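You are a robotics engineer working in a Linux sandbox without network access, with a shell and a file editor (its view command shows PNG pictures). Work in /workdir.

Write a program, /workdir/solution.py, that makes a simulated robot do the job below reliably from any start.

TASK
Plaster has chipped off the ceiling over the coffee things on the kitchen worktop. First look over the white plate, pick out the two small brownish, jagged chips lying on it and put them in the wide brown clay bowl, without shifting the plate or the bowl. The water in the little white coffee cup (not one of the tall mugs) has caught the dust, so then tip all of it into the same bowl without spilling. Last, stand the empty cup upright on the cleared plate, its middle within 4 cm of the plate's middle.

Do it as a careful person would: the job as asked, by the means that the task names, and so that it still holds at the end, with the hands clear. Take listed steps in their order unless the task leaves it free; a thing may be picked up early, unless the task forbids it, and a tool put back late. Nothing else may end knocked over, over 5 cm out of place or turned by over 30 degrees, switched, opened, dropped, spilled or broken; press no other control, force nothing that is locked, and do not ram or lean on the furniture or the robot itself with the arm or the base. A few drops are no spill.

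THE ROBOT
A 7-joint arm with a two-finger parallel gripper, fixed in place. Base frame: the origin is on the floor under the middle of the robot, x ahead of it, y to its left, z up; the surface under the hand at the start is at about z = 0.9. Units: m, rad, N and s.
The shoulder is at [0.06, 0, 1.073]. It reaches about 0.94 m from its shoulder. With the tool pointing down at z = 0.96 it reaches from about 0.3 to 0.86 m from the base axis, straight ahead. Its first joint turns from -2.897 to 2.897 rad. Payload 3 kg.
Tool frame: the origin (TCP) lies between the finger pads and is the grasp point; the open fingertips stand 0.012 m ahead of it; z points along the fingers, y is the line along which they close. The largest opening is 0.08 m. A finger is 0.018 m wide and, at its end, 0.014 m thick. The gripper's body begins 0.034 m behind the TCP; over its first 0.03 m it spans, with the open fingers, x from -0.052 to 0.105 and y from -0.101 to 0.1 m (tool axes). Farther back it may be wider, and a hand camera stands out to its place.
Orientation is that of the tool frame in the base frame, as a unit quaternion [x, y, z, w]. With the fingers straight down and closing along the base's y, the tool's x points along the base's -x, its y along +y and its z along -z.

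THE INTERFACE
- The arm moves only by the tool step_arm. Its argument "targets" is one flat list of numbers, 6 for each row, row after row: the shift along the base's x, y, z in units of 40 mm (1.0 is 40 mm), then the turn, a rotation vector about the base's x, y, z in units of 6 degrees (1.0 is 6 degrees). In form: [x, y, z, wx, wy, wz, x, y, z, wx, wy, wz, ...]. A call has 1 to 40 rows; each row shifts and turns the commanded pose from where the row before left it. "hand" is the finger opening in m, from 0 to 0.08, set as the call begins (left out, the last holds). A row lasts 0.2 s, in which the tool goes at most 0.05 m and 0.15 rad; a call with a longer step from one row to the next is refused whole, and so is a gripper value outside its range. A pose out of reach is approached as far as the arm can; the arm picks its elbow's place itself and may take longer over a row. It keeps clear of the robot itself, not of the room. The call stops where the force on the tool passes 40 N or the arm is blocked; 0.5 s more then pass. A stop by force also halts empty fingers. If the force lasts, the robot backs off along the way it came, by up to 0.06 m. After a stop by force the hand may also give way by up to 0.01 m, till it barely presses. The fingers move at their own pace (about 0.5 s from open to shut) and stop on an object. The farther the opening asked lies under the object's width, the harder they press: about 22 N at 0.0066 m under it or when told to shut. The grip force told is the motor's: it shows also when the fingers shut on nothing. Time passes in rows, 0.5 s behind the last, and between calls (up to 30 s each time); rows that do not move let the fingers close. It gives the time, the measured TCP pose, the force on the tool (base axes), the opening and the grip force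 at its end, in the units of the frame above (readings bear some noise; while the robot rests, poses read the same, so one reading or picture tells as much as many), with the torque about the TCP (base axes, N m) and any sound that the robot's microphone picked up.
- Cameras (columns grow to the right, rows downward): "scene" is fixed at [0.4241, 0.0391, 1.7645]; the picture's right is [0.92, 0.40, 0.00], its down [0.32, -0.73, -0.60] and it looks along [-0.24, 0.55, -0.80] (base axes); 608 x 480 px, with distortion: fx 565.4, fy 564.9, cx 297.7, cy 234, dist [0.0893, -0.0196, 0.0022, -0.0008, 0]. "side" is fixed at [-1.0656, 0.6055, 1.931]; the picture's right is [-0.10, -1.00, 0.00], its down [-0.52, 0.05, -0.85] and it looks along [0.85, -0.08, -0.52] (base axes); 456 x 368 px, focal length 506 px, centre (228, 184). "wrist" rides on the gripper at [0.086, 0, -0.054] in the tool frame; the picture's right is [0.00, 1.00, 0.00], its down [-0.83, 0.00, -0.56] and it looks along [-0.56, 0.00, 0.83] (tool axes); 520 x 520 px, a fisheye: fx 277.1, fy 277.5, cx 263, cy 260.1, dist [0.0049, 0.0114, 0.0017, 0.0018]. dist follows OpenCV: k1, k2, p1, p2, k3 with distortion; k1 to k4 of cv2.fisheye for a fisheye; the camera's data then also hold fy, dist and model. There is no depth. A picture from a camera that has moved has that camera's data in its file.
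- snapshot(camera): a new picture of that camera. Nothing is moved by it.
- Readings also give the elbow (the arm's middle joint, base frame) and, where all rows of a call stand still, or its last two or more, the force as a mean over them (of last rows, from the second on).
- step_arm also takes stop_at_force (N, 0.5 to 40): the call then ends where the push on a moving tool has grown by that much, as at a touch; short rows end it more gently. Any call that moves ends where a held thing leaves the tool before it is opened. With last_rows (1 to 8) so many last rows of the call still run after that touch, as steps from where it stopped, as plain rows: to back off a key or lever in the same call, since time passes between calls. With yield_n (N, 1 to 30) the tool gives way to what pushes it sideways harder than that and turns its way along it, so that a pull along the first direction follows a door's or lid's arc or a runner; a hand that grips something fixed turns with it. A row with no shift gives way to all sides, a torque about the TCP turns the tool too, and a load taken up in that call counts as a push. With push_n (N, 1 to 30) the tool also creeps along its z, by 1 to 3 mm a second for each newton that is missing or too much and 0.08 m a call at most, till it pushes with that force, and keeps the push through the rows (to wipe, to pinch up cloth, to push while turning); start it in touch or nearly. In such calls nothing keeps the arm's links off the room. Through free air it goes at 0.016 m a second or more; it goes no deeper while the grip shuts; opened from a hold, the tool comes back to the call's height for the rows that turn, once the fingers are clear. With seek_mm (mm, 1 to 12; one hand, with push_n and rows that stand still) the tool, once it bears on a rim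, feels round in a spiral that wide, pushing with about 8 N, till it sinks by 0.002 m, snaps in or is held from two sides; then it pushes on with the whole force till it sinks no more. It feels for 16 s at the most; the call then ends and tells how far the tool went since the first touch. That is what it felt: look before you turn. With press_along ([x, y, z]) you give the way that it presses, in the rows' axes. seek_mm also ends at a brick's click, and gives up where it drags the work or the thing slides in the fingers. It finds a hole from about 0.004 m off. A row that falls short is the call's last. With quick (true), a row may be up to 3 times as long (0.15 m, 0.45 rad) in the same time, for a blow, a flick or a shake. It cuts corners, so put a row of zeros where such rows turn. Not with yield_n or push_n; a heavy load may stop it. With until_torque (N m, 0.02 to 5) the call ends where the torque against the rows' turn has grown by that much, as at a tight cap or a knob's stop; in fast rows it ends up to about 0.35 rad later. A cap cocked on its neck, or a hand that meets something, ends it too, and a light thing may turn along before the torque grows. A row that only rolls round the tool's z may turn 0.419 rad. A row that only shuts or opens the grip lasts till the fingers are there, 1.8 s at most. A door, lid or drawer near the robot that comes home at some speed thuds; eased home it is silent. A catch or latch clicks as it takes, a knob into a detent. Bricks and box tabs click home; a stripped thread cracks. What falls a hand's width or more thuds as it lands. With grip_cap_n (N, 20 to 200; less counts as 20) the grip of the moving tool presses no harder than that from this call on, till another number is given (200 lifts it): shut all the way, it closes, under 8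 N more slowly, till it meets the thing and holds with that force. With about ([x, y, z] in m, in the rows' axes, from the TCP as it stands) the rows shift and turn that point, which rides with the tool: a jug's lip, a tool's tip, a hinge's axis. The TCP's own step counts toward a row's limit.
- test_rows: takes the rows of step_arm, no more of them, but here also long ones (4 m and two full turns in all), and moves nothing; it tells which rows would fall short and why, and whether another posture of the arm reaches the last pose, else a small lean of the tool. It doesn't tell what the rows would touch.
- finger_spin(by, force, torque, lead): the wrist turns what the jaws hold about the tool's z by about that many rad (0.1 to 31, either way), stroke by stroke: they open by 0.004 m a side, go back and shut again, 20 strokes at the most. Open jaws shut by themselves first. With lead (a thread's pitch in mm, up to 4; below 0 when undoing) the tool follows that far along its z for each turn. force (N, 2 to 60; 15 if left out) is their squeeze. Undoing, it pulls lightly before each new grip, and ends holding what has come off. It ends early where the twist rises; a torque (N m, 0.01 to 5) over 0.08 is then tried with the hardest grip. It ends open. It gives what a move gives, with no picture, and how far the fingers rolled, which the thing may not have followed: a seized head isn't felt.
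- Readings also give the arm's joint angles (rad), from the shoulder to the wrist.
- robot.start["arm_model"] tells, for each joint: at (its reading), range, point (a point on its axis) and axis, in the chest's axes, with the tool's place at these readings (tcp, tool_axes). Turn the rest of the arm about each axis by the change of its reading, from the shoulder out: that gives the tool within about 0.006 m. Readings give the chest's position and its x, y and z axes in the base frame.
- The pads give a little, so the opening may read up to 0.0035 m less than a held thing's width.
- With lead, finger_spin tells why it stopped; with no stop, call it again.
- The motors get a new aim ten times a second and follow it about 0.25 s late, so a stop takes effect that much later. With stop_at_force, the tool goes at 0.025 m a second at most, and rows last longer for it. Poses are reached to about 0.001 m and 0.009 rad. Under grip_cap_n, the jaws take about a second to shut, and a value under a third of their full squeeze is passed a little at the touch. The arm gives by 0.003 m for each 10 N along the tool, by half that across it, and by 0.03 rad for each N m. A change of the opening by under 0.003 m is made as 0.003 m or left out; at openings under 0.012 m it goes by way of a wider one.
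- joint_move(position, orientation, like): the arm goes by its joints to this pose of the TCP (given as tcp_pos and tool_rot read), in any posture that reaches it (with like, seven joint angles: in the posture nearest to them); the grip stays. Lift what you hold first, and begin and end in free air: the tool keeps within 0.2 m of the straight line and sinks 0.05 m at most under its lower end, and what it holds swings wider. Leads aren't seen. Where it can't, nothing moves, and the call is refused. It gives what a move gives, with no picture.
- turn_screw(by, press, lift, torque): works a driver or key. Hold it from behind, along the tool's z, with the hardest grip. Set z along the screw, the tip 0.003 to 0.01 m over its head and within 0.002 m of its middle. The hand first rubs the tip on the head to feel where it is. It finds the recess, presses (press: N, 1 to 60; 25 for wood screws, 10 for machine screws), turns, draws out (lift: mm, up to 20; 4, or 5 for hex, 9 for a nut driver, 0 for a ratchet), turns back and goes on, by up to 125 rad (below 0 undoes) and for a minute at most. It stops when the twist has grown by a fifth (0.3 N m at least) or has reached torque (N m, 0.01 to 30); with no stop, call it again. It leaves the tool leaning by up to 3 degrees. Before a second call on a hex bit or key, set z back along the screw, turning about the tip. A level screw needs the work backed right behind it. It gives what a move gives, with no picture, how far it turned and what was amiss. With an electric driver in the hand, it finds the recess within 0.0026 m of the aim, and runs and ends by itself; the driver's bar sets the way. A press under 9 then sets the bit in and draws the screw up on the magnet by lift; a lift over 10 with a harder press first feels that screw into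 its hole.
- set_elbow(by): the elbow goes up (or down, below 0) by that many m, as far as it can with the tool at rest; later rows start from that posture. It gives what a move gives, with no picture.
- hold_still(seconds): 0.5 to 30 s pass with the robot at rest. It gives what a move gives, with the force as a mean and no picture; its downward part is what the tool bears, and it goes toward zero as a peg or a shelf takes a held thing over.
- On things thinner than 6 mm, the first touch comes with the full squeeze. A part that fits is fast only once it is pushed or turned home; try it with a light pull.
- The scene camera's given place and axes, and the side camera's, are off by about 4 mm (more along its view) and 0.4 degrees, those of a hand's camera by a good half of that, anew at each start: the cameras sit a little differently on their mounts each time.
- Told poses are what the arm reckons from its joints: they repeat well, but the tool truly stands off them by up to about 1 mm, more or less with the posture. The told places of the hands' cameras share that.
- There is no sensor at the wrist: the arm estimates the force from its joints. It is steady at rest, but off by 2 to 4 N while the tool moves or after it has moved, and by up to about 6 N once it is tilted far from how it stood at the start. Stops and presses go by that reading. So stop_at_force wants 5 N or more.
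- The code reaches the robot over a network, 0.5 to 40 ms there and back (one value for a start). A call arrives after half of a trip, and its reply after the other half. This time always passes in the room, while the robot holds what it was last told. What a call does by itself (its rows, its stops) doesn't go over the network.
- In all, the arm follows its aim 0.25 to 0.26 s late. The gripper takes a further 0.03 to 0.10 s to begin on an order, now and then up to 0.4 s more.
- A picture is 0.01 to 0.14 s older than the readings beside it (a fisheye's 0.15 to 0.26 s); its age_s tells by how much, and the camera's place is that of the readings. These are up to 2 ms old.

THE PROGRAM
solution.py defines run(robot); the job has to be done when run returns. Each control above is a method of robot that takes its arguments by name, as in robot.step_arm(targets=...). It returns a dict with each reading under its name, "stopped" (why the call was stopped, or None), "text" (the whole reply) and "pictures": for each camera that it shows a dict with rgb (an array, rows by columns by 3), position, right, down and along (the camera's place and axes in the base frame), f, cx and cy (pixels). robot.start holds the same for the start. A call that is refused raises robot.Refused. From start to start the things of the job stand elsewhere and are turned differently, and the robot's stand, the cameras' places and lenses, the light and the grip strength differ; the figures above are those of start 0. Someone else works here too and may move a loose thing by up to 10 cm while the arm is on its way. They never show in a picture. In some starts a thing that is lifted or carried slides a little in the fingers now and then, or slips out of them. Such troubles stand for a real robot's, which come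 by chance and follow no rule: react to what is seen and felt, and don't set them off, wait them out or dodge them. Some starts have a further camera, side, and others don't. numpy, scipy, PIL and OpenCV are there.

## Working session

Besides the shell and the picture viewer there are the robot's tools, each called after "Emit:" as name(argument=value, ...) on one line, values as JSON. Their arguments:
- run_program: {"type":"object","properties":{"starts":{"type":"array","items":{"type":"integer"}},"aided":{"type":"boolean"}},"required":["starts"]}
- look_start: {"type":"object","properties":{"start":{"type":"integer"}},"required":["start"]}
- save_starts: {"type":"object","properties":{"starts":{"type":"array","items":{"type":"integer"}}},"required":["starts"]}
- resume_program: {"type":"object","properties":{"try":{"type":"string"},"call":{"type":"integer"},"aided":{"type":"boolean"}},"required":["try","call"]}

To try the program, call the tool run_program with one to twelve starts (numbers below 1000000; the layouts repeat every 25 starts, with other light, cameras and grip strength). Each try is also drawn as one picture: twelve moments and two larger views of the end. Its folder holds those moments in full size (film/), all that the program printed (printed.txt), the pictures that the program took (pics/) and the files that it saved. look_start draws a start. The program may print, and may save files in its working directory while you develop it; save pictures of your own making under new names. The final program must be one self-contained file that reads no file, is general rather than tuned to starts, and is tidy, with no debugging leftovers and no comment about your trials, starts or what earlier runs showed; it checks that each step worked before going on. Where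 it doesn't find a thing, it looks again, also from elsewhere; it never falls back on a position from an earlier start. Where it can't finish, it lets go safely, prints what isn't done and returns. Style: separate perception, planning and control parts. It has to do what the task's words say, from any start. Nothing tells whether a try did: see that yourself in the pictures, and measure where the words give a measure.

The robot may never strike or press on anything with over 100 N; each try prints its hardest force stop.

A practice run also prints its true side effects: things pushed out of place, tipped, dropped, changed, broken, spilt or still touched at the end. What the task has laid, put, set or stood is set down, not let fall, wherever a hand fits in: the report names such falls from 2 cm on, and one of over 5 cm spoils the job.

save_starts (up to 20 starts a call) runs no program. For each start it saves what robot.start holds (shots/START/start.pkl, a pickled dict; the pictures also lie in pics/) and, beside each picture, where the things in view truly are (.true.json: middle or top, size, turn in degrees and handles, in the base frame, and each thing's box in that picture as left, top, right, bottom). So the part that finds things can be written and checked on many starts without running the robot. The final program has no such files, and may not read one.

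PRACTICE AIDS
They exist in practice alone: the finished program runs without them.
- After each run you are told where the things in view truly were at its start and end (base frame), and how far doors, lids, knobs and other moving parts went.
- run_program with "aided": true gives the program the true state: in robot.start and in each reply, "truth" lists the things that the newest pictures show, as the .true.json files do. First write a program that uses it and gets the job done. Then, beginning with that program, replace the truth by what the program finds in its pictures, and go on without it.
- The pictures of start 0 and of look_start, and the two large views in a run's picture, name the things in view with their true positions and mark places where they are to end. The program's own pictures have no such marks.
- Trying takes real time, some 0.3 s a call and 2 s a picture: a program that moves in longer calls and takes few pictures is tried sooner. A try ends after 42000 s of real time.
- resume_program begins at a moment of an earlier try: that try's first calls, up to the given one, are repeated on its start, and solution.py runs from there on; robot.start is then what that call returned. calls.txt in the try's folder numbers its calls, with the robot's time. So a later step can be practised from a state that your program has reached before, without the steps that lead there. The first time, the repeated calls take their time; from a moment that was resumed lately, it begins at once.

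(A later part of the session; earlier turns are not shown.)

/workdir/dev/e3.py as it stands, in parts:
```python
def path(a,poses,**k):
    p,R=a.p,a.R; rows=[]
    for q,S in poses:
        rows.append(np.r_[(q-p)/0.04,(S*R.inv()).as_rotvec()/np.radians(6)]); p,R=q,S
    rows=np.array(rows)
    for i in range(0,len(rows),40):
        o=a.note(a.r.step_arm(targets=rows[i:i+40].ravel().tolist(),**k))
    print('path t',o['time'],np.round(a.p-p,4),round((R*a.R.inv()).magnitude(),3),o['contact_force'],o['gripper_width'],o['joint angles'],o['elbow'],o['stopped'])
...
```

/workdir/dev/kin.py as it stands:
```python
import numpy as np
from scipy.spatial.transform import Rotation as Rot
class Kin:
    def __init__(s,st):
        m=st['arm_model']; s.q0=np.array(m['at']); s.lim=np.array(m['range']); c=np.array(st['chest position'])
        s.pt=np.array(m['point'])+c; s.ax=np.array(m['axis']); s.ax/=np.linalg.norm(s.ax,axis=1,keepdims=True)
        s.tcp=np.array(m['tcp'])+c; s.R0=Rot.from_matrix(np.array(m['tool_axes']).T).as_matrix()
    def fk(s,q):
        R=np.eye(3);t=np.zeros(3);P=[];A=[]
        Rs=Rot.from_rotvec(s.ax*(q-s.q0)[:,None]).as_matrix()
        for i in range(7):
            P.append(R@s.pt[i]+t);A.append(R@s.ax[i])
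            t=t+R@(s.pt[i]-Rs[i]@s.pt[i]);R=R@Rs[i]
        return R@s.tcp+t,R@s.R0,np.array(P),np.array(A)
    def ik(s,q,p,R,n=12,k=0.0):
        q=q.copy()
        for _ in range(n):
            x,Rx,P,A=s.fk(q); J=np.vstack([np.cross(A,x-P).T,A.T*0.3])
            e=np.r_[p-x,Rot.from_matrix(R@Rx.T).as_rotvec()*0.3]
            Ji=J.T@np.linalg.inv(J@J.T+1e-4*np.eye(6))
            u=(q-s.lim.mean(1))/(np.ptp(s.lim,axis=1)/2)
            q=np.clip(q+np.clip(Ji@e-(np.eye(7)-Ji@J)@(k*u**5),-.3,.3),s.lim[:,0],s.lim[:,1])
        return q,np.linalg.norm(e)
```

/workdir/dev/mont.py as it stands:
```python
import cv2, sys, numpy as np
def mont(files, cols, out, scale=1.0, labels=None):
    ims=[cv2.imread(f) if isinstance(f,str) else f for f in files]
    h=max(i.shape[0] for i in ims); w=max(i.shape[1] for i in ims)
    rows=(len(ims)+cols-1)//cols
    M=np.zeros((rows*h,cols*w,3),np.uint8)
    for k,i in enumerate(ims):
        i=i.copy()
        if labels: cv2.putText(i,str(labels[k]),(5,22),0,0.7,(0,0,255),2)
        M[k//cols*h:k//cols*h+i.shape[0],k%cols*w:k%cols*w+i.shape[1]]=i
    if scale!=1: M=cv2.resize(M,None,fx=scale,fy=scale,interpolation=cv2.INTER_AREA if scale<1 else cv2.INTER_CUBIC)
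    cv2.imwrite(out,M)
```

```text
truly, at the end (base frame, m): plaster flake middle [0.229, 0.561, 0.91], turned 0.0 degrees; clay bowl middle [0.488, 0.574, 0.931], turned -92.0 degrees; plaster flake middle [0.29, 0.6, 0.91], turned 1.0 degrees; coffee cup middle [0.07, 0.478, 0.926], turned -107.0 degrees; side plate middle [0.26, 0.58, 0.908], turned 0.0 degrees; cleaning cloth middle [-0.09, 0.629, 0.905], its own corners [[-0.134, 0.575, 0.903], [-0.129, 0.573, 0.905], [-0.127, 0.574, 0.906], [-0.132, 0.577, 0.909]], 27% lying open; programme dial middle [0.091, 0.462, 0.763], turned to 0.0 degrees (shut 0.0, open 300.0); spin speed dial middle [-0.01, 0.462, 0.755], turned to 60.0 degrees (shut 0.0, open 120.0); half load button middle [-0.108, 0.471, 0.757], slid to -0.0 (shut 0.0, open 0.004); washer start button middle [-0.138, 0.471, 0.757], slid to -0.0 (shut 0.0, open 0.004); washer power button middle [-0.168, 0.471, 0.757], slid to -0.0 (shut 0.0, open 0.004); cream pot middle [0.075, 0.865, 0.933], turned 0.0 degrees
truly, parts that move: programme dial turns from 0 (shut) to 300 (open) degrees: 0 at the start, 0 to 0 on the way, 0 at the end; spin speed dial turns from 0 (shut) to 120 (open) degrees: 60 at the start, 60 to 60 on the way, 60 at the end; oven timer dial turns from 0 (shut) to 270 (open) degrees: -0 at the start, -0 to -0 on the way, -0 at the end; half load button slides from 0 (shut) to 4 (open) mm: -0 at the start, -0 to -0 on the way, -0 at the end; washer start button slides from 0 (shut) to 4 (open) mm: -0 at the start, -0 to -0 on the way, -0 at the end; washer power button slides from 0 (shut) to 4 (open) mm: -0 at the start, -0 to -0 on the way, -0 at the end
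e
 t 3.9 p [0.3342, 0.427, 1.1903] err [-0.0001 -0.0004  0.0003] rerr 0.0024 F [0.3, 0.4, -2.4] w 0.0799 0.0 q [1.337, -0.311, -0.312, 2.138, -0.059, 1.094, -0.187] None
 t 5.2 p [0.2204, 0.4674, 1.1897] err [-0.0005  0.0008 -0.0003] rerr 0.0039 F [0.4, -0.5, -1.3] w 0.0799 0.1 q [1.382, -0.34, -0.124, 2.183, -0.056, 1.087, 0.045] None
 t 6.6 p [0.107, 0.5058, 1.1897] err [-0.0004  0.0001 -0.0003] rerr 0.0074 F [-0.4, -0.2, 0.3] w 0.0799 0.1 q [1.477, -0.293, 0.014, 2.14, -0.049, 1.091, 0.272] None
 t 10.0 p [0.2332, 0.5896, 1.0404] err [ 0.0016 -0.0002  0.0004] rerr None F [-0.8, 0.7, -0.4] w 0.0799 0.0 q [1.452, 0.237, -0.241, 1.848, 0.304, 1.093, -1.737] None
 t 10.9 p [0.2311, 0.5888, 1.0398] err [-0.0005 -0.001  -0.0002] rerr 0.0085 F [0.2, 0.9, -0.3] w 0.0799 0.0 q [1.525, 0.225, -0.253, 1.868, 0.058, 1.049, -1.56] None
 t 16.8 p [0.2872, 0.5711, 1.0394] err [-0.0012  0.0009 -0.0006] rerr None F [-0.9, -0.7, -0.1] w 0.0799 0.1 q [1.74, 0.272, -0.597, 1.848, 0.176, 1.077, 1.408] None
 t 17.6 p [0.2883, 0.5704, 1.04] err [-0.0001  0.0002  0.    ] rerr 0.0051 F [-1.2, 0.0, -0.7] w 0.0799 0.0 q [1.742, 0.267, -0.597, 1.857, 0.168, 1.066, 1.408] None
 t 19.1 p [0.4765, 0.5579, 1.0405] err [ 0.0005 -0.0001  0.0005] rerr None F [-1.3, 0.7, -0.1] w 0.0799 0.1 q [1.4, 0.564, -0.614, 1.457, 0.333, 1.223, 1.042] None
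 t 19.8 p [0.4754, 0.557, 1.0392] err [-0.0006 -0.001  -0.0008] rerr 0.0047 F [-0.7, 0.1, -0.5] w 0.0799 0.1 q [1.4, 0.562, -0.613, 1.463, 0.332, 1.222, 1.033] None
 t 23.6 p [0.2601, 0.5799, 1.0417] err [ 0.0001 -0.0001  0.0017] rerr None F [-0.1, 0.8, -0.3] w 0.0799 0.0 q [1.522, 0.23, -0.305, 1.857, 0.079, 1.065, -0.361] None
 t 24.3 p [0.2598, 0.5799, 1.0396] err [-0.0002 -0.0001 -0.0004] rerr 0.0016 F [-0.7, 0.1, 0.3] w 0.0799 0.0 q [1.522, 0.232, -0.305, 1.859, 0.08, 1.061, -0.358] None
 t 25.8 p [0.0741, 0.5281, 1.0302] err [-0.0002 -0.0004  0.0002] rerr 0.0024 F [-0.1, 0.9, 0.1] w 0.0799 0.0 q [1.665, -0.014, -0.12, 2.196, -0.005, 0.958, 0.005] None
 t 26.9 p [0.0732, 0.489, 1.0293] err [-0.      0.0005 -0.0007] rerr None F [-0.4, 0.3, -1.3] w 0.0799 0.0 q [1.646, -0.126, -0.099, 2.33, -0.017, 0.934, 0.284] None
 t 27.9 p [0.073, 0.4883, 1.03] err [-0.0002 -0.0002  0.    ] rerr 0.0072 F [-1.5, 0.7, -0.5] w 0.0799 0.0 q [1.709, -0.199, -0.154, 2.452, -0.112, 0.73, 0.36] None
 t 28.7 p [0.0741, 0.4883, 0.9952] err [ 0.0009 -0.0002  0.0002] rerr 0.0062 F [0.1, 1.2, -1.0] w 0.0799 0.1 q [1.695, -0.141, -0.145, 2.494, -0.122, 0.627, 0.368] None

start 115: the program ran to its end; ended at 30 s after 26 calls; force stops 0; side effects: none; picture: runs/007_start115/film.png
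truly, at the start (base frame, m): plaster flake middle [0.453, 0.27, 0.91], turned -45.0 degrees; clay bowl middle [0.704, 0.106, 0.931], turned -46.0 degrees; plaster flake middle [0.523, 0.254, 0.91], turned -44.0 degrees; coffee cup middle [0.324, 0.36, 0.926], turned 151.0 degrees; side plate middle [0.488, 0.262, 0.908], turned -45.0 degrees
truly, at the end (base frame, m): plaster flake middle [0.453, 0.27, 0.91], turned -45.0 degrees; clay bowl middle [0.704, 0.106, 0.931], turned -46.0 degrees; plaster flake middle [0.523, 0.254, 0.91], turned -44.0 degrees; coffee cup middle [0.324, 0.36, 0.926], turned 151.0 degrees; side plate middle [0.488, 0.262, 0.908], turned -45.0 degrees; cleaning cloth middle [0.274, 0.544, 0.905], its own corners [[0.206, 0.537, 0.903], [0.208, 0.532, 0.905], [0.21, 0.531, 0.906], [0.208, 0.537, 0.909]], 27% lying open; programme dial middle [0.284, 0.298, 0.763], turned to 0.0 degrees (shut 0.0, open 300.0); spin speed dial middle [0.214, 0.369, 0.755], turned to 60.0 degrees (shut 0.0, open 120.0); cream pot middle [0.558, 0.594, 0.933], turned -45.0 degrees; mug middle [0.711, 0.535, 0.947], turned 35.0 degrees; mug middle [0.651, 0.625, 0.947], turned 125.0 degrees; mug middle [0.781, 0.362, 0.947], turned -35.0 degrees
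truly, parts that move: oven timer dial turns from 0 (shut) to 270 (open) degrees: -0 at the start, -0 to -0 on the way, -0 at the end; programme dial turns from 0 (shut) to 300 (open) degrees: 0 at the start, 0 to 0 on the way, 0 at the end; spin speed dial turns from 0 (shut) to 120 (open) degrees: 60 at the start, 60 to 60 on the way, 60 at the end
0.504, -0.028, 2.267, -0.009, 1.381, -0.297] None
 t 2.5 p [0.4479, 0.0974, 1.1899] err [-0.0004  0.0004 -0.0001] rerr 0.0096 F [1.3, 0.3, 0.8] w 0.08 0.0 q [0.283, -0.63, -0.049, 2.416, 0.03, 1.159, -0.319] None
 t 3.6 p [0.3859, 0.1998, 1.1893] err [ 0.0002  0.0005 -0.0007] rerr 0.0064 F [0.8, -0.9, 2.0] w 0.08 0.0 q [0.365, -0.709, 0.145, 2.468, 0.115, 1.166, -0.094] None
 t 4.7 p [0.3233, 0.3013, 1.191] err [ 0.0003 -0.0004  0.001 ] rerr 0.0054 F [-0.2, -3.4, 1.9] w 0.08 0.1 q [0.44, -0.681, 0.346, 2.414, 0.188, 1.169, 0.129] None
 t 8.1 p [0.4727, 0.2873, 1.0392] err [ 0.0004 -0.0003 -0.0008] rerr None F [1.7, 1.3, 0.0] w 0.08 0.0 q [0.656, -0.094, -0.108, 2.271, 0.246, 0.979, -1.717] None
 t 9.1 p [0.4719, 0.2876, 1.0405] err [-0.0004  0.      0.0005] rerr 0.0068 F [1.4, 0.3, 1.9] w 0.08 0.0 q [0.66, -0.098, -0.049, 2.267, -0.01, 0.974, -1.497] None
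 t 15.0 p [0.5042, 0.2363, 1.0404] err [ 0.0005 -0.0001  0.0004] rerr None F [-1.2, -0.6, 0.7] w 0.08 0.1 q [0.424, -0.098, 0.061, 2.267, 0.017, 0.97, 1.501] None
 t 15.7 p [0.5034, 0.2363, 1.0399] err [-0.0003 -0.0001 -0.0001] rerr 0.0051 F [0.0, -1.0, 1.4] w 0.08 0.1 q [0.426, -0.101, 0.063, 2.272, 0.009, 0.965, 1.508] None
 t 17.5 p [0.6844, 0.102, 1.0387] err [ 0.0001 -0.0008 -0.0013] rerr None F [0.5, -0.1, 0.4] w 0.08 0.0 q [0.291, 0.283, -0.141, 1.782, 0.044, 1.077, 1.187] None
 t 18.2 p [0.684, 0.1034, 1.0414] err [-0.0003  0.0006  0.0014] rerr 0.0062 F [1.0, 0.2, 0.6] w 0.08 0.0 q [0.293, 0.279, -0.141, 1.78, 0.042, 1.082, 1.199] None
 t 22.1 p [0.4882, 0.2612, 1.0391] err [ 0.0002 -0.0008 -0.0009] rerr None F [2.1, -1.7, 1.2] w 0.08 0.1 q [0.443, -0.103, 0.103, 2.278, 0.016, 0.96, -0.379] None
 t 22.8 p [0.4884, 0.2619, 1.0406] err [ 0.0004 -0.0001  0.0006] rerr 0.0028 F [1.6, -1.7, 0.4] w 0.08 0.0 q [0.443, -0.099, 0.103, 2.267, 0.012, 0.976, -0.377] None
 t 25.1 p [0.3583, 0.3866, 1.0302] err [0.0002 0.0003 0.0002] rerr 0.0028 F [1.3, -1.8, 0.3] w 0.08 0.1 q [0.599, -0.133, 0.309, 2.327, 0.051, 0.944, -0.04] None
 t 28.0 p [0.3329, 0.3542, 1.0299] err [-0.0007 -0.0005 -0.0001] rerr None F [0.8, -1.4, 1.7] w 0.08 0.1 q [0.471, -0.278, 0.433, 2.459, 0.141, 0.937, 1.319] None
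 t 29.7 p [0.3334, 0.3547, 1.0298] err [-0.0002  0.     -0.0002] rerr 0.0112 F [1.0, -2.7, 0.8] w 0.08 0.0 q [0.44, -0.29, 0.517, 2.471, -0.04, 0.911, 1.463] None
 t 30.4 p [0.333, 0.3546, 0.9954] err [-0.0006 -0.0001  0.0004] rerr 0.008 F [0.9, -2.2, 1.9] w 0.08 0.1 q [0.424, -0.236, 0.536, 2.52, -0.068, 0.803, 1.506] None

start 118: the program ran to its end; ended at 34 s after 26 calls; force stops 0; side effects: none; picture: runs/007_start118/film.png
truly, at the start (base frame, m): plaster flake middle [0.229, 0.511, 0.91], turned 0.0 degrees; clay bowl middle [0.49, 0.515, 0.931], turned 78.0 degrees; plaster flake middle [0.29, 0.55, 0.91], turned 1.0 degrees; coffee cup middle [0.079, 0.705, 0.926], turned 105.0 degrees; side plate middle [0.26, 0.53, 0.908], turned 0.0 degrees; cleaning cloth middle [-0.09, 0.579, 0.905], its own corners [[-0.134, 0.525, 0.903], [-0.129, 0.523, 0.905], [-0.127, 0.524, 0.906], [-0.132, 0.527, 0.909]], 27% lying open
truly, at the end (base frame, m): plaster flake middle [0.229, 0.511, 0.91], turned 0.0 degrees; clay bowl middle [0.49, 0.515, 0.931], turned 78.0 degrees; plaster flake middle [0.29, 0.55, 0.91], turned 1.0 degrees; coffee cup middle [0.079, 0.705, 0.926], turned 105.0 degrees; side plate middle [0.26, 0.53, 0.908], turned 0.0 degrees; cream pot middle [0.075, 0.815, 0.933], turned 0.0 degrees; mug middle [0.119, 0.903, 0.947], turned 170.0 degrees; cleaning cloth middle [-0.09, 0.579, 0.905], its own corners [[-0.134, 0.525, 0.903], [-0.129, 0.523, 0.905], [-0.127, 0.524, 0.906], [-0.132, 0.527, 0.909]], 27% lying open; mug middle [0.225, 0.881, 0.947], turned 80.0 degrees; cinnamon jar middle [0.06, 0.935, 0.944], turned 0.0 degrees; upturned funnel middle [-0.01, 0.94, 0.967], turned 0.0 degrees; mug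 middle [0.325, 0.899, 0.947], turned -20.0 degrees; mug middle [0.396, 0.808, 0.947], turned 10.0 degrees; programme dial middle [0.091, 0.412, 0.763], turned to 0.0 degrees (shut 0.0, open 300.0); spin speed dial middle [-0.01, 0.412, 0.755], turned to 60.0 degrees (shut 0.0, open 120.0); water bottle middle [-0.29, 0.84, 1.059], turned 10.0 degrees
truly, parts that move: programme dial turns from 0 (shut) to 300 (open) degrees: 0 at the start, 0 to 0 on the way, 0 at the end; spin speed dial turns from 0 (shut) to 120 (open) degrees: 60 at the start, 60 to 60 on the way, 60 at the end; oven timer dial turns from 0 (shut) to 270 (open) degrees: -0 at the start, -0 to -0 on the way, -0 at the end
2.093, -0.26, 1.386, -0.044] None
 t 3.9 p [0.3295, 0.3753, 1.191] err [-0.0004 -0.0001  0.001 ] rerr 0.007 F [0.1, -1.1, 0.2] w 0.08 0.0 q [1.705, -0.555, -0.634, 2.248, -0.326, 1.164, 0.01] None
 t 5.2 p [0.2173, 0.4169, 1.1898] err [-0.0003 -0.0008 -0.0002] rerr 0.0092 F [-1.1, -0.3, -1.1] w 0.08 0.1 q [1.766, -0.553, -0.454, 2.307, -0.295, 1.145, 0.241] None
 t 6.3 p [0.1055, 0.4607, 1.1894] err [ 0.0001  0.0006 -0.0006] rerr 0.0083 F [-0.1, -0.1, -0.7] w 0.08 0.1 q [1.855, -0.456, -0.307, 2.26, -0.223, 1.126, 0.424] None
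 t 9.7 p [0.2327, 0.5408, 1.0398] err [ 0.0008  0.0002 -0.0002] rerr None F [-1.0, 0.8, -0.7] w 0.08 0.1 q [2.091, 0.15, -0.918, 2.035, 0.379, 1.058, -1.798] None
 t 10.6 p [0.2312, 0.5407, 1.0402] err [-0.0007  0.0001  0.0002] rerr 0.005 F [-0.5, -0.2, -1.1] w 0.08 0.1 q [2.159, 0.14, -0.925, 2.042, 0.134, 1.018, -1.611] None
 t 16.6 p [0.2884, 0.518, 1.04] err [ 0.0003 -0.0014  0.    ] rerr None F [0.5, -0.9, -0.7] w 0.08 0.1 q [2.459, 0.401, -1.41, 2.028, 0.45, 1.087, 1.201] None
 t 17.3 p [0.2875, 0.5198, 1.0401] err [-0.0006  0.0004  0.0001] rerr 0.0053 F [1.0, -0.6, -0.6] w 0.08 0.0 q [2.454, 0.403, -1.405, 2.025, 0.452, 1.089, 1.199] None
 t 19.6 p [0.4759, 0.5011, 1.0403] err [-0.0013  0.0015  0.0003] rerr None F [-1.1, 0.6, -0.4] w 0.08 0.1 q [1.778, 0.625, -1.124, 1.665, 0.592, 1.237, 0.876] None
 t 21.1 p [0.4784, 0.4982, 1.0402] err [ 0.0012 -0.0014  0.0002] rerr 0.0028 F [-1.5, 0.7, -0.3] w 0.08 0.0 q [1.773, 0.623, -1.122, 1.667, 0.59, 1.236, 0.864] None
 t 24.8 p [0.2606, 0.5301, 1.0395] err [ 0.0006  0.0001 -0.0005] rerr None F [-1.2, 0.0, -0.7] w 0.08 0.1 q [2.086, 0.134, -0.902, 2.047, 0.119, 1.009, -0.414] None
 t 25.5 p [0.2609, 0.5302, 1.0405] err [0.0009 0.0002 0.0005] rerr 0.0032 F [-1.1, -0.4, -0.8] w 0.08 0.0 q [2.082, 0.138, -0.901, 2.039, 0.129, 1.021, -0.419] None
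 t 27.4 p [0.0827, 0.7345, 1.0289] err [-0.0004  0.0001 -0.0011] rerr 0.0037 F [-0.2, -0.3, 0.0] w 0.08 0.1 q [1.969, 0.747, -0.658, 1.218, 0.445, 1.319, -0.208] None
 t 32.6 p [0.0823, 0.6957, 1.03] err [0.0005 0.0013 0.    ] rerr None F [0.6, -0.2, -0.3] w 0.08 0.0 q [1.761, 0.51, -0.281, 1.478, 0.141, 1.175, -2.731] None
 t 33.5 p [0.0823, 0.6941, 1.0298] err [ 0.0005 -0.0003 -0.0002] rerr 0.0073 F [-0.6, 0.3, 0.3] w 0.08 0.0 q [1.686, 0.623, -0.243, 1.264, 0.213, 1.435, -2.752] None
 t 34.2 p [0.0821, 0.6946, 0.9961] err [0.0003 0.0002 0.0011] rerr 0.0052 F [0.2, 0.8, -0.9] w 0.08 0.1 q [1.712, 0.646, -0.272, 1.319, 0.244, 1.361, -2.784] None

start 121: the program ran to its end; ended at 33 s after 26 calls; force stops 0; side effects: none; picture: runs/007_start121/film.png
truly, at the start (base frame, m): plaster flake middle [0.179, 0.461, 0.91], turned 0.0 degrees; clay bowl middle [0.47, 0.486, 0.931], turned -121.0 degrees; plaster flake middle [0.24, 0.5, 0.91], turned 1.0 degrees; coffee cup middle [0.04, 0.657, 0.926], turned -7.0 degrees; side plate middle [0.21, 0.48, 0.908], turned 0.0 degrees
truly, at the end (base frame, m): plaster flake middle [0.179, 0.461, 0.91], turned 0.0 degrees; clay bowl middle [0.47, 0.486, 0.931], turned -121.0 degrees; plaster flake middle [0.24, 0.5, 0.91], turned 1.0 degrees; coffee cup middle [0.04, 0.657, 0.926], turned -7.0 degrees; side plate middle [0.21, 0.48, 0.908], turned 0.0 degrees; cream pot middle [0.025, 0.765, 0.933], turned 0.0 degrees; mug middle [0.069, 0.853, 0.947], turned 170.0 degrees; mug middle [0.175, 0.831, 0.947], turned 80.0 degrees; cleaning cloth middle [-0.14, 0.529, 0.905], its own corners [[-0.184, 0.475, 0.903], [-0.179, 0.473, 0.905], [-0.177, 0.474, 0.906], [-0.182, 0.477, 0.909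]], 27% lying open; cinnamon jar middle [0.01, 0.885, 0.944], turned 0.0 degrees; upturned funnel middle [-0.06, 0.89, 0.967], turned 0.0 degrees; mug middle [0.275, 0.849, 0.947], turned -20.0 degrees; mug middle [0.346, 0.758, 0.947], turned 10.0 degrees; small red jug middle [-0.203, 0.89, 0.942], turned 10.0 degrees; programme dial middle [0.04, 0.362, 0.763], turned to 0.0 degrees (shut 0.0, open 300.0); spin speed dial middle [-0.06, 0.362, 0.755], turned to 60.0 degrees (shut 0.0, open 120.0)
truly, parts that move: oven timer dial turns from 0 (shut) to 270 (open) degrees: -0 at the start, -0 to -0 on the way, -0 at the end; programme dial turns from 0 (shut) to 300 (open) degrees: 0 at the start, 0 to 0 on the way, 0 at the end; spin speed dial turns from 0 (shut) to 120 (open) degrees: 60 at the start, 60 to 60 on the way, 60 at the end
9, 2.265, -0.115, 1.382, -0.199] None
 t 3.7 p [0.2883, 0.3298, 1.1903] err [-0.0004  0.0001  0.0003] rerr 0.0005 F [1.4, 0.1, 0.6] w 0.08 0.1 q [1.258, -0.651, -0.255, 2.412, -0.115, 1.162, -0.194] None
 t 4.9 p [0.174, 0.3652, 1.1896] err [-0.0002 -0.0003 -0.0004] rerr 0.0036 F [1.1, -2.6, 0.6] w 0.08 0.0 q [1.332, -0.696, -0.049, 2.464, -0.042, 1.164, 0.038] None
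 t 6.8 p [0.0609, 0.4016, 1.1904] err [0.0012 0.0003 0.0004] rerr 0.0022 F [0.1, -0.6, -1.4] w 0.08 0.1 q [1.414, -0.635, 0.145, 2.414, 0.035, 1.155, 0.262] None
 t 11.2 p [0.1806, 0.4874, 1.0404] err [-0.0008 -0.0015  0.0004] rerr None F [0.8, -1.7, 0.1] w 0.08 0.1 q [1.637, -0.101, -0.365, 2.269, 0.209, 0.984, -1.677] None
 t 12.1 p [0.182, 0.49, 1.0397] err [ 0.0006  0.0011 -0.0003] rerr 0.0063 F [1.5, -1.1, 0.2] w 0.08 0.0 q [1.634, -0.099, -0.302, 2.267, -0.035, 0.965, -1.487] None
 t 18.1 p [0.2377, 0.4713, 1.0397] err [-0.0009  0.0002 -0.0003] rerr None F [-0.3, -0.2, 0.9] w 0.08 0.0 q [1.442, -0.096, -0.227, 2.264, -0.026, 0.976, 1.538] None
 t 19.0 p [0.2392, 0.4705, 1.0412] err [ 0.0006 -0.0006  0.0012] rerr 0.0096 F [1.1, -0.5, 0.3] w 0.08 0.1 q [1.44, -0.101, -0.23, 2.267, -0.021, 0.97, 1.517] None
 t 20.8 p [0.4569, 0.4703, 1.0388] err [-0.0002 -0.0004 -0.0012] rerr None F [-0.3, 0.8, 0.6] w 0.08 0.1 q [1.272, 0.253, -0.438, 1.85, 0.126, 1.066, 1.138] None
 t 21.5 p [0.4564, 0.4712, 1.0401] err [-0.0007  0.0005  0.0001] rerr 0.0028 F [-0.1, 0.1, 1.2] w 0.08 0.0 q [1.274, 0.251, -0.436, 1.85, 0.122, 1.066, 1.143] None
 t 25.5 p [0.2104, 0.4797, 1.0405] err [ 0.0004 -0.0003  0.0005] rerr None F [1.1, -0.7, 0.0] w 0.08 0.1 q [1.408, -0.101, -0.14, 2.269, -0.016, 0.97, -0.337] None
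 t 26.2 p [0.2104, 0.4797, 1.0397] err [ 0.0004 -0.0003 -0.0003] rerr 0.0049 F [1.2, -0.3, 0.9] w 0.08 0.0 q [1.408, -0.099, -0.14, 2.269, -0.014, 0.97, -0.335] None
 t 28.3 p [0.0272, 0.6984, 1.0302] err [-0.      0.0001  0.0002] rerr 0.0049 F [1.3, -0.9, 1.5] w 0.08 0.1 q [1.655, 0.508, -0.045, 1.457, 0.024, 1.18, -0.017] None
 t 31.3 p [0.0289, 0.6589, 1.0298] err [-0.0002  0.0006 -0.0002] rerr None F [-0.2, -0.9, 1.4] w 0.08 0.0 q [1.491, 0.375, 0.148, 1.67, -0.066, 1.1, -1.365] None
 t 32.2 p [0.0302, 0.658, 1.0303] err [ 0.0011 -0.0003  0.0003] rerr 0.008 F [-1.8, -0.9, -0.2] w 0.08 0.0 q [1.403, 0.367, 0.195, 1.695, 0.124, 1.07, -1.492] None
 t 33.2 p [0.028, 0.6579, 0.9956] err [-0.0011 -0.0004  0.0006] rerr 0.0041 F [-0.3, -1.4, -0.3] w 0.08 0.0 q [1.403, 0.4, 0.201, 1.74, 0.112, 0.99, -1.491] None

start 122: the program ran to its end; ended at 33 s after 26 calls; force stops 0; side effects: none; picture: runs/007_start122/film.png
truly, at the start (base frame, m): plaster flake middle [0.229, 0.561, 0.91], turned 0.0 degrees; clay bowl middle [0.515, 0.576, 0.931], turned 88.0 degrees; plaster flake middle [0.29, 0.6, 0.91], turned 1.0 degrees; coffee cup middle [0.084, 0.747, 0.926], turned 122.0 degrees; side plate middle [0.26, 0.58, 0.908], turned 0.0 degrees
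truly, at the end (base frame, m): plaster flake middle [0.229, 0.561, 0.91], turned 0.0 degrees; clay bowl middle [0.515, 0.576, 0.931], turned 88.0 degrees; plaster flake middle [0.29, 0.6, 0.91], turned 1.0 degrees; coffee cup middle [0.084, 0.747, 0.926], turned 122.0 degrees; side plate middle [0.26, 0.58, 0.908], turned 0.0 degrees; cream pot middle [0.075, 0.865, 0.933], turned 0.0 degrees; mug middle [0.119, 0.953, 0.947], turned 170.0 degrees; cleaning cloth middle [-0.09, 0.629, 0.905], its own corners [[-0.134, 0.575, 0.903], [-0.129, 0.573, 0.905], [-0.127, 0.574, 0.906], [-0.132, 0.577, 0.909]], 27% lying open; mug middle [0.225, 0.931, 0.947], turned 80.0 degrees; cinnamon jar middle [0.06, 0.985, 0.944], turned 0.0 degrees; upturned funnel middle [-0.01, 0.99, 0.967], turned 0.0 degrees; mug middle [0.325, 0.949, 0.947], turned -20.0 degrees; mug middle [0.396, 0.858, 0.947], turned 10.0 degrees; storage crock middle [0.505, 0.88, 0.985], turned 0.0 degrees; crock lid middle [0.505, 0.88, 1.086], turned 0.0 degrees
truly, parts that move: oven timer dial turns from 0 (shut) to 270 (open) degrees: -0 at the start, -0 to -0 on the way, -0 at the end; programme dial turns from 0 (shut) to 300 (open) degrees: 0 at the start, 0 to 0 on the way, 0 at the end
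 0.08 0.1 q [1.257, -0.176, -0.236, 1.96, -0.042, 1.356, -0.209] None
 t 3.7 p [0.3336, 0.4277, 1.19] err [-0.0007  0.0003  0.    ] rerr 0.0054 F [-0.2, 0.1, -0.1] w 0.08 0.1 q [1.299, -0.307, -0.278, 2.138, -0.044, 1.093, -0.194] None
 t 4.8 p [0.2209, 0.4666, 1.19] err [0. 0. 0.] rerr 0.0089 F [0.9, -0.1, 1.9] w 0.08 0.0 q [1.344, -0.344, -0.091, 2.187, -0.04, 1.086, 0.037] None
 t 6.2 p [0.1074, 0.5059, 1.1901] err [-0.      0.0002  0.0001] rerr 0.0052 F [-0.3, 0.1, -0.7] w 0.08 0.2 q [1.442, -0.293, 0.047, 2.138, -0.044, 1.091, 0.262] None
 t 9.6 p [0.2325, 0.5899, 1.0407] err [0.0009 0.0001 0.0007] rerr None F [0.7, -0.1, 2.2] w 0.08 0.0 q [1.408, 0.234, -0.19, 1.85, 0.29, 1.086, -1.731] None
 t 10.5 p [0.2321, 0.5897, 1.0397] err [ 0.0005 -0.0001 -0.0003] rerr 0.0069 F [1.4, 0.6, 1.7] w 0.08 0.2 q [1.477, 0.227, -0.202, 1.861, 0.051, 1.054, -1.553] None
 t 16.5 p [0.2882, 0.5709, 1.0402] err [-0.0002  0.0007  0.0002] rerr None F [-0.5, 1.0, 1.2] w 0.08 0.1 q [1.693, 0.262, -0.545, 1.852, 0.154, 1.07, 1.426] None
 t 17.2 p [0.2881, 0.5698, 1.0403] err [-0.0003 -0.0004  0.0003] rerr 0.0067 F [-0.4, 0.8, 1.7] w 0.08 0.1 q [1.691, 0.258, -0.545, 1.855, 0.152, 1.068, 1.415] None
 t 18.9 p [0.5026, 0.5603, 1.0389] err [-0.     -0.     -0.0011] rerr None F [-2.2, 1.1, -0.6] w 0.08 0.1 q [1.299, 0.625, -0.552, 1.342, 0.332, 1.269, 1.052] None
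 t 19.7 p [0.5029, 0.5604, 1.0414] err [0.0003 0.0001 0.0014] rerr 0.0075 F [0.1, 1.3, 0.7] w 0.08 0.0 q [1.304, 0.62, -0.555, 1.349, 0.323, 1.26, 1.051] None
 t 23.4 p [0.2594, 0.5799, 1.0396] err [-0.0006 -0.0001 -0.0004] rerr None F [1.9, 0.6, 1.4] w 0.08 0.0 q [1.452, 0.225, -0.23, 1.866, 0.065, 1.051, -0.333] None
 t 24.2 p [0.2605, 0.5802, 1.0397] err [ 0.0005  0.0002 -0.0003] rerr 0.0035 F [1.0, 0.0, 0.6] w 0.08 0.1 q [1.454, 0.229, -0.232, 1.859, 0.056, 1.059, -0.326] None
 t 26.1 p [0.0911, 0.7771, 1.0299] err [-0.0003 -0.0005 -0.0001] rerr 0.008 F [0.7, 0.1, 0.9] w 0.08 0.0 q [1.593, 0.904, -0.133, 0.799, 0.099, 1.445, -0.026] None
 t 31.8 p [0.0891, 0.737, 1.0306] err [-0.0007 -0.0007  0.0006] rerr None F [1.2, 2.0, 1.5] w 0.08 0.1 q [1.34, 0.674, 0.284, 1.215, -0.188, 1.278, -2.871] None
 t 32.7 p [0.0891, 0.738, 1.0305] err [-0.0007  0.0003  0.0005] rerr 0.0082 F [2.0, 1.1, 2.0] w 0.08 0.0 q [1.389, 0.895, 0.281, 0.803, -0.169, 1.634, -2.892] None
 t 33.4 p [0.0901, 0.737, 0.9948] err [ 0.0003 -0.0007 -0.0002] rerr 0.0058 F [0.2, 0.0, 2.3] w 0.08 0.1 q [1.374, 0.88, 0.283, 0.923, -0.18, 1.532, -2.883] None

start 124: the program ran to its end; ended at 28 s after 26 calls; force stops 0; side effects: none; picture: runs/007_start124/film.png
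truly, at the start (base frame, m): plaster flake middle [0.559, 0.234, 0.91], turned -45.0 degrees; clay bowl middle [0.829, 0.078, 0.931], turned 107.0 degrees; plaster flake middle [0.629, 0.219, 0.91], turned -44.0 degrees; coffee cup middle [0.413, 0.263, 0.926], turned 151.0 degrees; side plate middle [0.594, 0.226, 0.908], turned -45.0 degrees
truly, at the end (base frame, m): plaster flake middle [0.559, 0.234, 0.91], turned -45.0 degrees; clay bowl middle [0.829, 0.078, 0.931], turned 107.0 degrees; plaster flake middle [0.629, 0.219, 0.91], turned -44.0 degrees; coffee cup middle [0.413, 0.263, 0.926], turned 151.0 degrees; side plate middle [0.594, 0.226, 0.908], turned -45.0 degrees; programme dial middle [0.391, 0.263, 0.763], turned to 0.0 degrees (shut 0.0, open 300.0); cleaning cloth middle [0.381, 0.508, 0.905], its own corners [[0.312, 0.501, 0.903], [0.314, 0.497, 0.905], [0.316, 0.496, 0.906], [0.314, 0.501, 0.909]], 27% lying open; spin speed dial middle [0.32, 0.333, 0.755], turned to 60.0 degrees (shut 0.0, open 120.0); cream pot middle [0.665, 0.559, 0.933], turned -45.0 degrees
truly, parts that move: programme dial turns from 0 (shut) to 300 (open) degrees: 0 at the start, 0 to 0 on the way, 0 at the end; spin speed dial turns from 0 (shut) to 120 (open) degrees: 60 at the start, 60 to 60 on the way, 60 at the end; oven timer dial turns from 0 (shut) to 270 (open) degrees: -0 at the start, -0 to -0 on the way, -0 at the end
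.257] None
 t 2.6 p [0.5299, 0.0695, 1.1902] err [-0.0004  0.0008  0.0002] rerr 0.0055 F [0.7, -0.7, 0.0] w 0.0802 0.1 q [0.148, -0.394, -0.017, 2.231, 0.052, 1.101, -0.29] None
 t 3.9 p [0.4834, 0.1791, 1.1898] err [-0.0001 -0.0001 -0.0002] rerr 0.0057 F [0.9, -5.7, -0.5] w 0.0802 0.1 q [0.223, -0.449, 0.148, 2.274, 0.082, 1.107, -0.063] None
 t 5.2 p [0.4364, 0.2906, 1.19] err [-0.0003  0.0009  0.    ] rerr 0.0099 F [1.7, -2.8, -0.6] w 0.0802 0.0 q [0.291, -0.421, 0.332, 2.234, 0.094, 1.096, 0.18] None
 t 8.7 p [0.5827, 0.2531, 1.0401] err [ 0.0004 -0.0005  0.0001] rerr None F [-1.8, -0.2, -1.4] w 0.0802 0.1 q [0.351, 0.131, 0.045, 1.991, 0.241, 1.035, -1.703] None
 t 9.6 p [0.5825, 0.2542, 1.0399] err [ 0.0002  0.0006 -0.0001] rerr 0.0023 F [-1.2, -3.5, 1.1] w 0.0802 0.0 q [0.407, 0.129, 0.047, 1.986, -0.005, 1.028, -1.515] None
 t 15.5 p [0.6058, 0.1977, 1.0401] err [ 0.0001 -0.0007  0.0001] rerr None F [2.0, -2.2, -0.2] w 0.0802 0.0 q [0.471, 0.127, -0.127, 1.991, 0.019, 1.023, 1.508] None
 t 16.2 p [0.606, 0.1974, 1.0401] err [ 0.0003 -0.001   0.0001] rerr 0.0017 F [2.0, -2.1, -0.2] w 0.0802 0.1 q [0.469, 0.127, -0.127, 1.991, 0.019, 1.023, 1.504] None
 t 17.9 p [0.8092, 0.0768, 1.0397] err [ 0.0001  0.0008 -0.0003] rerr None F [0.0, -2.0, -1.1] w 0.0802 0.1 q [0.206, 0.74, -0.173, 1.063, 0.12, 1.349, 1.173] None
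 t 18.6 p [0.8093, 0.0763, 1.0402] err [0.0002 0.0003 0.0002] rerr 0.003 F [1.9, -2.3, -0.6] w 0.0802 0.1 q [0.206, 0.737, -0.175, 1.068, 0.12, 1.346, 1.173] None
 t 22.1 p [0.5928, 0.2261, 1.0398] err [-0.0012  0.0001 -0.0002] rerr None F [0.7, -3.1, 0.8] w 0.0802 0.0 q [0.284, 0.12, 0.12, 2.002, -0.017, 1.018, -0.208] None
 t 22.9 p [0.5947, 0.2263, 1.0397] err [ 0.0007  0.0003 -0.0003] rerr 0.004 F [0.6, -1.4, -1.0] w 0.0802 0.1 q [0.284, 0.126, 0.12, 1.993, -0.016, 1.021, -0.206] None
 t 24.1 p [0.455, 0.2806, 1.0301] err [-0.0002 -0.0002  0.0001] rerr 0.0045 F [2.0, -1.7, 1.6] w 0.0802 0.1 q [0.386, -0.141, 0.227, 2.34, 0.04, 0.942, -0.028] None
 t 26.7 p [0.4227, 0.2573, 1.0308] err [ 0.0001 -0.0004  0.0008] rerr None F [-0.2, -0.7, 0.6] w 0.0802 0.0 q [0.347, -0.271, 0.262, 2.468, 0.094, 0.932, 1.054] None
 t 27.6 p [0.4228, 0.2582, 1.0299] err [ 0.0002  0.0005 -0.0001] rerr 0.0039 F [1.8, -1.7, 1.5] w 0.0802 0.0 q [0.319, -0.305, 0.342, 2.52, -0.08, 0.843, 1.204] None
 t 28.3 p [0.4223, 0.2572, 0.9948] err [-0.0003 -0.0005 -0.0002] rerr 0.0046 F [1.0, -2.3, 1.8] w 0.0802 0.0 q [0.304, -0.246, 0.358, 2.564, -0.113, 0.745, 1.241] None

start 109: the program ran to its end; ended at 29 s after 26 calls; force stops 0; side effects: none; picture: runs/007_start109/film.png
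truly, at the start (base frame, m): plaster flake middle [0.179, 0.561, 0.91], turned 0.0 degrees; clay bowl middle [0.447, 0.519, 0.931], turned -96.0 degrees; plaster flake middle [0.24, 0.6, 0.91], turned 1.0 degrees; coffee cup middle [0.178, 0.744, 0.926], turned -109.0 degrees; side plate middle [0.21, 0.58, 0.908], turned 0.0 degrees
truly, at the end (base frame, m): plaster flake middle [0.179, 0.561, 0.91], turned 0.0 degrees; clay bowl middle [0.447, 0.519, 0.931], turned -96.0 degrees; plaster flake middle [0.24, 0.6, 0.91], turned 1.0 degrees; coffee cup middle [0.178, 0.744, 0.926], turned -109.0 degrees; side plate middle [0.21, 0.58, 0.908], turned 0.0 degrees; mug middle [0.175, 0.931, 0.947], turned 80.0 degrees; mug middle [0.346, 0.858, 0.947], turned 10.0 degrees; cream pot middle [0.025, 0.865, 0.933], turned 0.0 degrees; mug middle [0.275, 0.949, 0.947], turned -20.0 degrees; mug middle [0.069, 0.953, 0.947], turned 170.0 degrees; cinnamon jar middle [0.01, 0.985, 0.944], turned 0.0 degrees; storage crock middle [0.455, 0.88, 0.985], turned 0.0 degrees; crock lid middle [0.455, 0.88, 1.086], turned 0.0 degrees; upturned funnel middle [-0.06, 0.99, 0.967], turned 0.0 degrees; cleaning cloth middle [-0.14, 0.629, 0.905], its own corners [[-0.184, 0.575, 0.903], [-0.179, 0.573, 0.905], [-0.177, 0.574, 0.906], [-0.182, 0.577, 0.909]], 27% lying open; programme dial middle [0.04, 0.462, 0.763], turned to 0.0 degrees (shut 0.0, open 300.0)
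truly, parts that move: oven timer dial turns from 0 (shut) to 270 (open) degrees: -0 at the start, -0 to -0 on the way, -0 at the end; programme dial turns from 0 (shut) to 300 (open) degrees: 0 at the start, 0 to 0 on the way, 0 at the end; spin speed dial turns from 0 (shut) to 120 (open) degrees: 60 at the start, 60 to 60 on the way, 60 at the end
, -0.216, 0.082, 2.005, 0.023, 1.354, -0.265] None
 t 3.9 p [0.2962, 0.4342, 1.1904] err [0.0001 0.0004 0.0004] rerr 0.0102 F [-0.9, -0.1, -0.2] w 0.08 0.0 q [0.977, -0.339, 0.07, 2.182, 0.08, 1.091, -0.295] None
 t 5.0 p [0.1796, 0.4637, 1.1902] err [-0.0004 -0.0001  0.0002] rerr 0.0052 F [0.4, -1.1, 0.7] w 0.08 0.1 q [1.086, -0.398, 0.201, 2.229, 0.096, 1.089, -0.073] None
 t 6.1 p [0.0637, 0.4944, 1.19] err [-0.0001  0.0005  0.    ] rerr 0.0044 F [1.1, -0.3, 0.6] w 0.08 0.1 q [1.14, -0.361, 0.384, 2.173, 0.105, 1.103, 0.161] None
 t 9.6 p [0.1815, 0.5878, 1.0398] err [ 0.0005  0.0003 -0.0002] rerr None F [-0.4, -0.9, -0.2] w 0.08 0.0 q [1.126, 0.194, 0.201, 1.911, 0.19, 1.056, -1.669] None
 t 10.5 p [0.1812, 0.5881, 1.0403] err [0.0002 0.0006 0.0003] rerr 0.0057 F [0.8, -1.4, 0.9] w 0.08 0.1 q [1.187, 0.185, 0.192, 1.915, -0.038, 1.04, -1.491] None
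 t 16.6 p [0.2381, 0.5719, 1.0402] err [-0.0009 -0.0006  0.0002] rerr None F [-0.5, -0.1, 1.8] w 0.08 0.1 q [1.34, 0.18, -0.077, 1.918, 0.019, 1.044, 1.506] None
 t 17.3 p [0.2384, 0.5728, 1.04] err [-0.0006  0.0003  0.    ] rerr 0.0068 F [-1.3, -1.3, 1.8] w 0.08 0.1 q [1.342, 0.183, -0.077, 1.913, 0.01, 1.047, 1.513] None
 t 19.0 p [0.4351, 0.5028, 1.0399] err [ 0.0001 -0.0002 -0.0001] rerr None F [-0.1, -1.5, 0.9] w 0.08 0.1 q [1.155, 0.272, -0.246, 1.798, 0.073, 1.082, 1.171] None
 t 19.7 p [0.4356, 0.5029, 1.04] err [ 0.0006 -0.0001  0.    ] rerr 0.0063 F [-0.5, -1.6, 1.4] w 0.08 0.0 q [1.155, 0.272, -0.248, 1.798, 0.068, 1.08, 1.175] None
 t 23.2 p [0.2101, 0.5792, 1.0407] err [ 0.0001 -0.0008  0.0007] rerr None F [0.8, 0.2, -0.1] w 0.08 0.1 q [1.237, 0.176, 0.084, 1.922, -0.016, 1.042, -0.075] None
 t 23.9 p [0.2105, 0.58, 1.0395] err [ 0.0005  0.     -0.0005] rerr 0.0025 F [0.2, -1.3, -0.3] w 0.08 0.1 q [1.236, 0.182, 0.086, 1.92, -0.016, 1.04, -0.084] None
 t 25.9 p [0.1884, 0.7778, 1.0302] err [ 0.0005 -0.0161  0.0002] rerr 0.0042 F [0.4, -0.5, 0.5] w 0.08 0.1 q [1.391, 1.072, 0.054, 0.49, -0.044, 1.58, 0.007] None
 t 26.9 p [0.182, 0.7543, 1.0296] err [ 0.0004 -0.0001 -0.0004] rerr None F [-1.3, -1.3, 0.0] w 0.08 0.1 q [1.412, 0.789, -0.002, 0.995, 0.002, 1.353, 0.162] None
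 t 27.8 p [0.1823, 0.7543, 1.0301] err [ 0.0007 -0.0001  0.0001] rerr 0.0091 F [-0.9, -0.4, 0.3] w 0.08 0.0 q [1.428, 0.641, -0.016, 1.288, -0.026, 1.049, 0.197] None
 t 28.5 p [0.1806, 0.7549, 0.9963] err [-0.001   0.0005  0.0013] rerr 0.0047 F [0.7, -0.7, 1.7] w 0.08 0.0 q [1.426, 0.661, -0.01, 1.346, -0.033, 0.96, 0.195] None
```

```bash
cd /workdir
ls runs/007_start100 runs/007_start100/pics | tr '\n' ' '; python3 - <<'E'
import sys,glob; sys.path.insert(0,'dev')
from mont import mont
ims=[]
for s in (100,108,121):
    w=sorted(glob.glob(f'runs/007_start{s}/pics/*_wrist.png'))[1:]
    ims+=[w[i] for i in (0,2,3,5,6,8)]
mont(ims,6,'v/a.png',scale=0.62)
E
```

```text
runs/007_start100: calls.txt film film.png log.json pics printed.txt solution.py  runs/007_start100/pics: 000_scene.json 000_scene.png 000_side.json 000_side.png 000_wrist.json 000_wrist.png 003_wrist.json 003_wrist.png 005_wrist.json 005_wrist.png 008_wrist.json 008_wrist.png 009_scene.json 009_scene.png 012_wrist.json 012_wrist.png 016_wrist.json 016_wrist.png 019_wrist.json 019_wrist.png 024_wrist.json 024_wrist.png 028_wrist.json 028_wrist.png 030_wrist.json 030_wrist.png 
```

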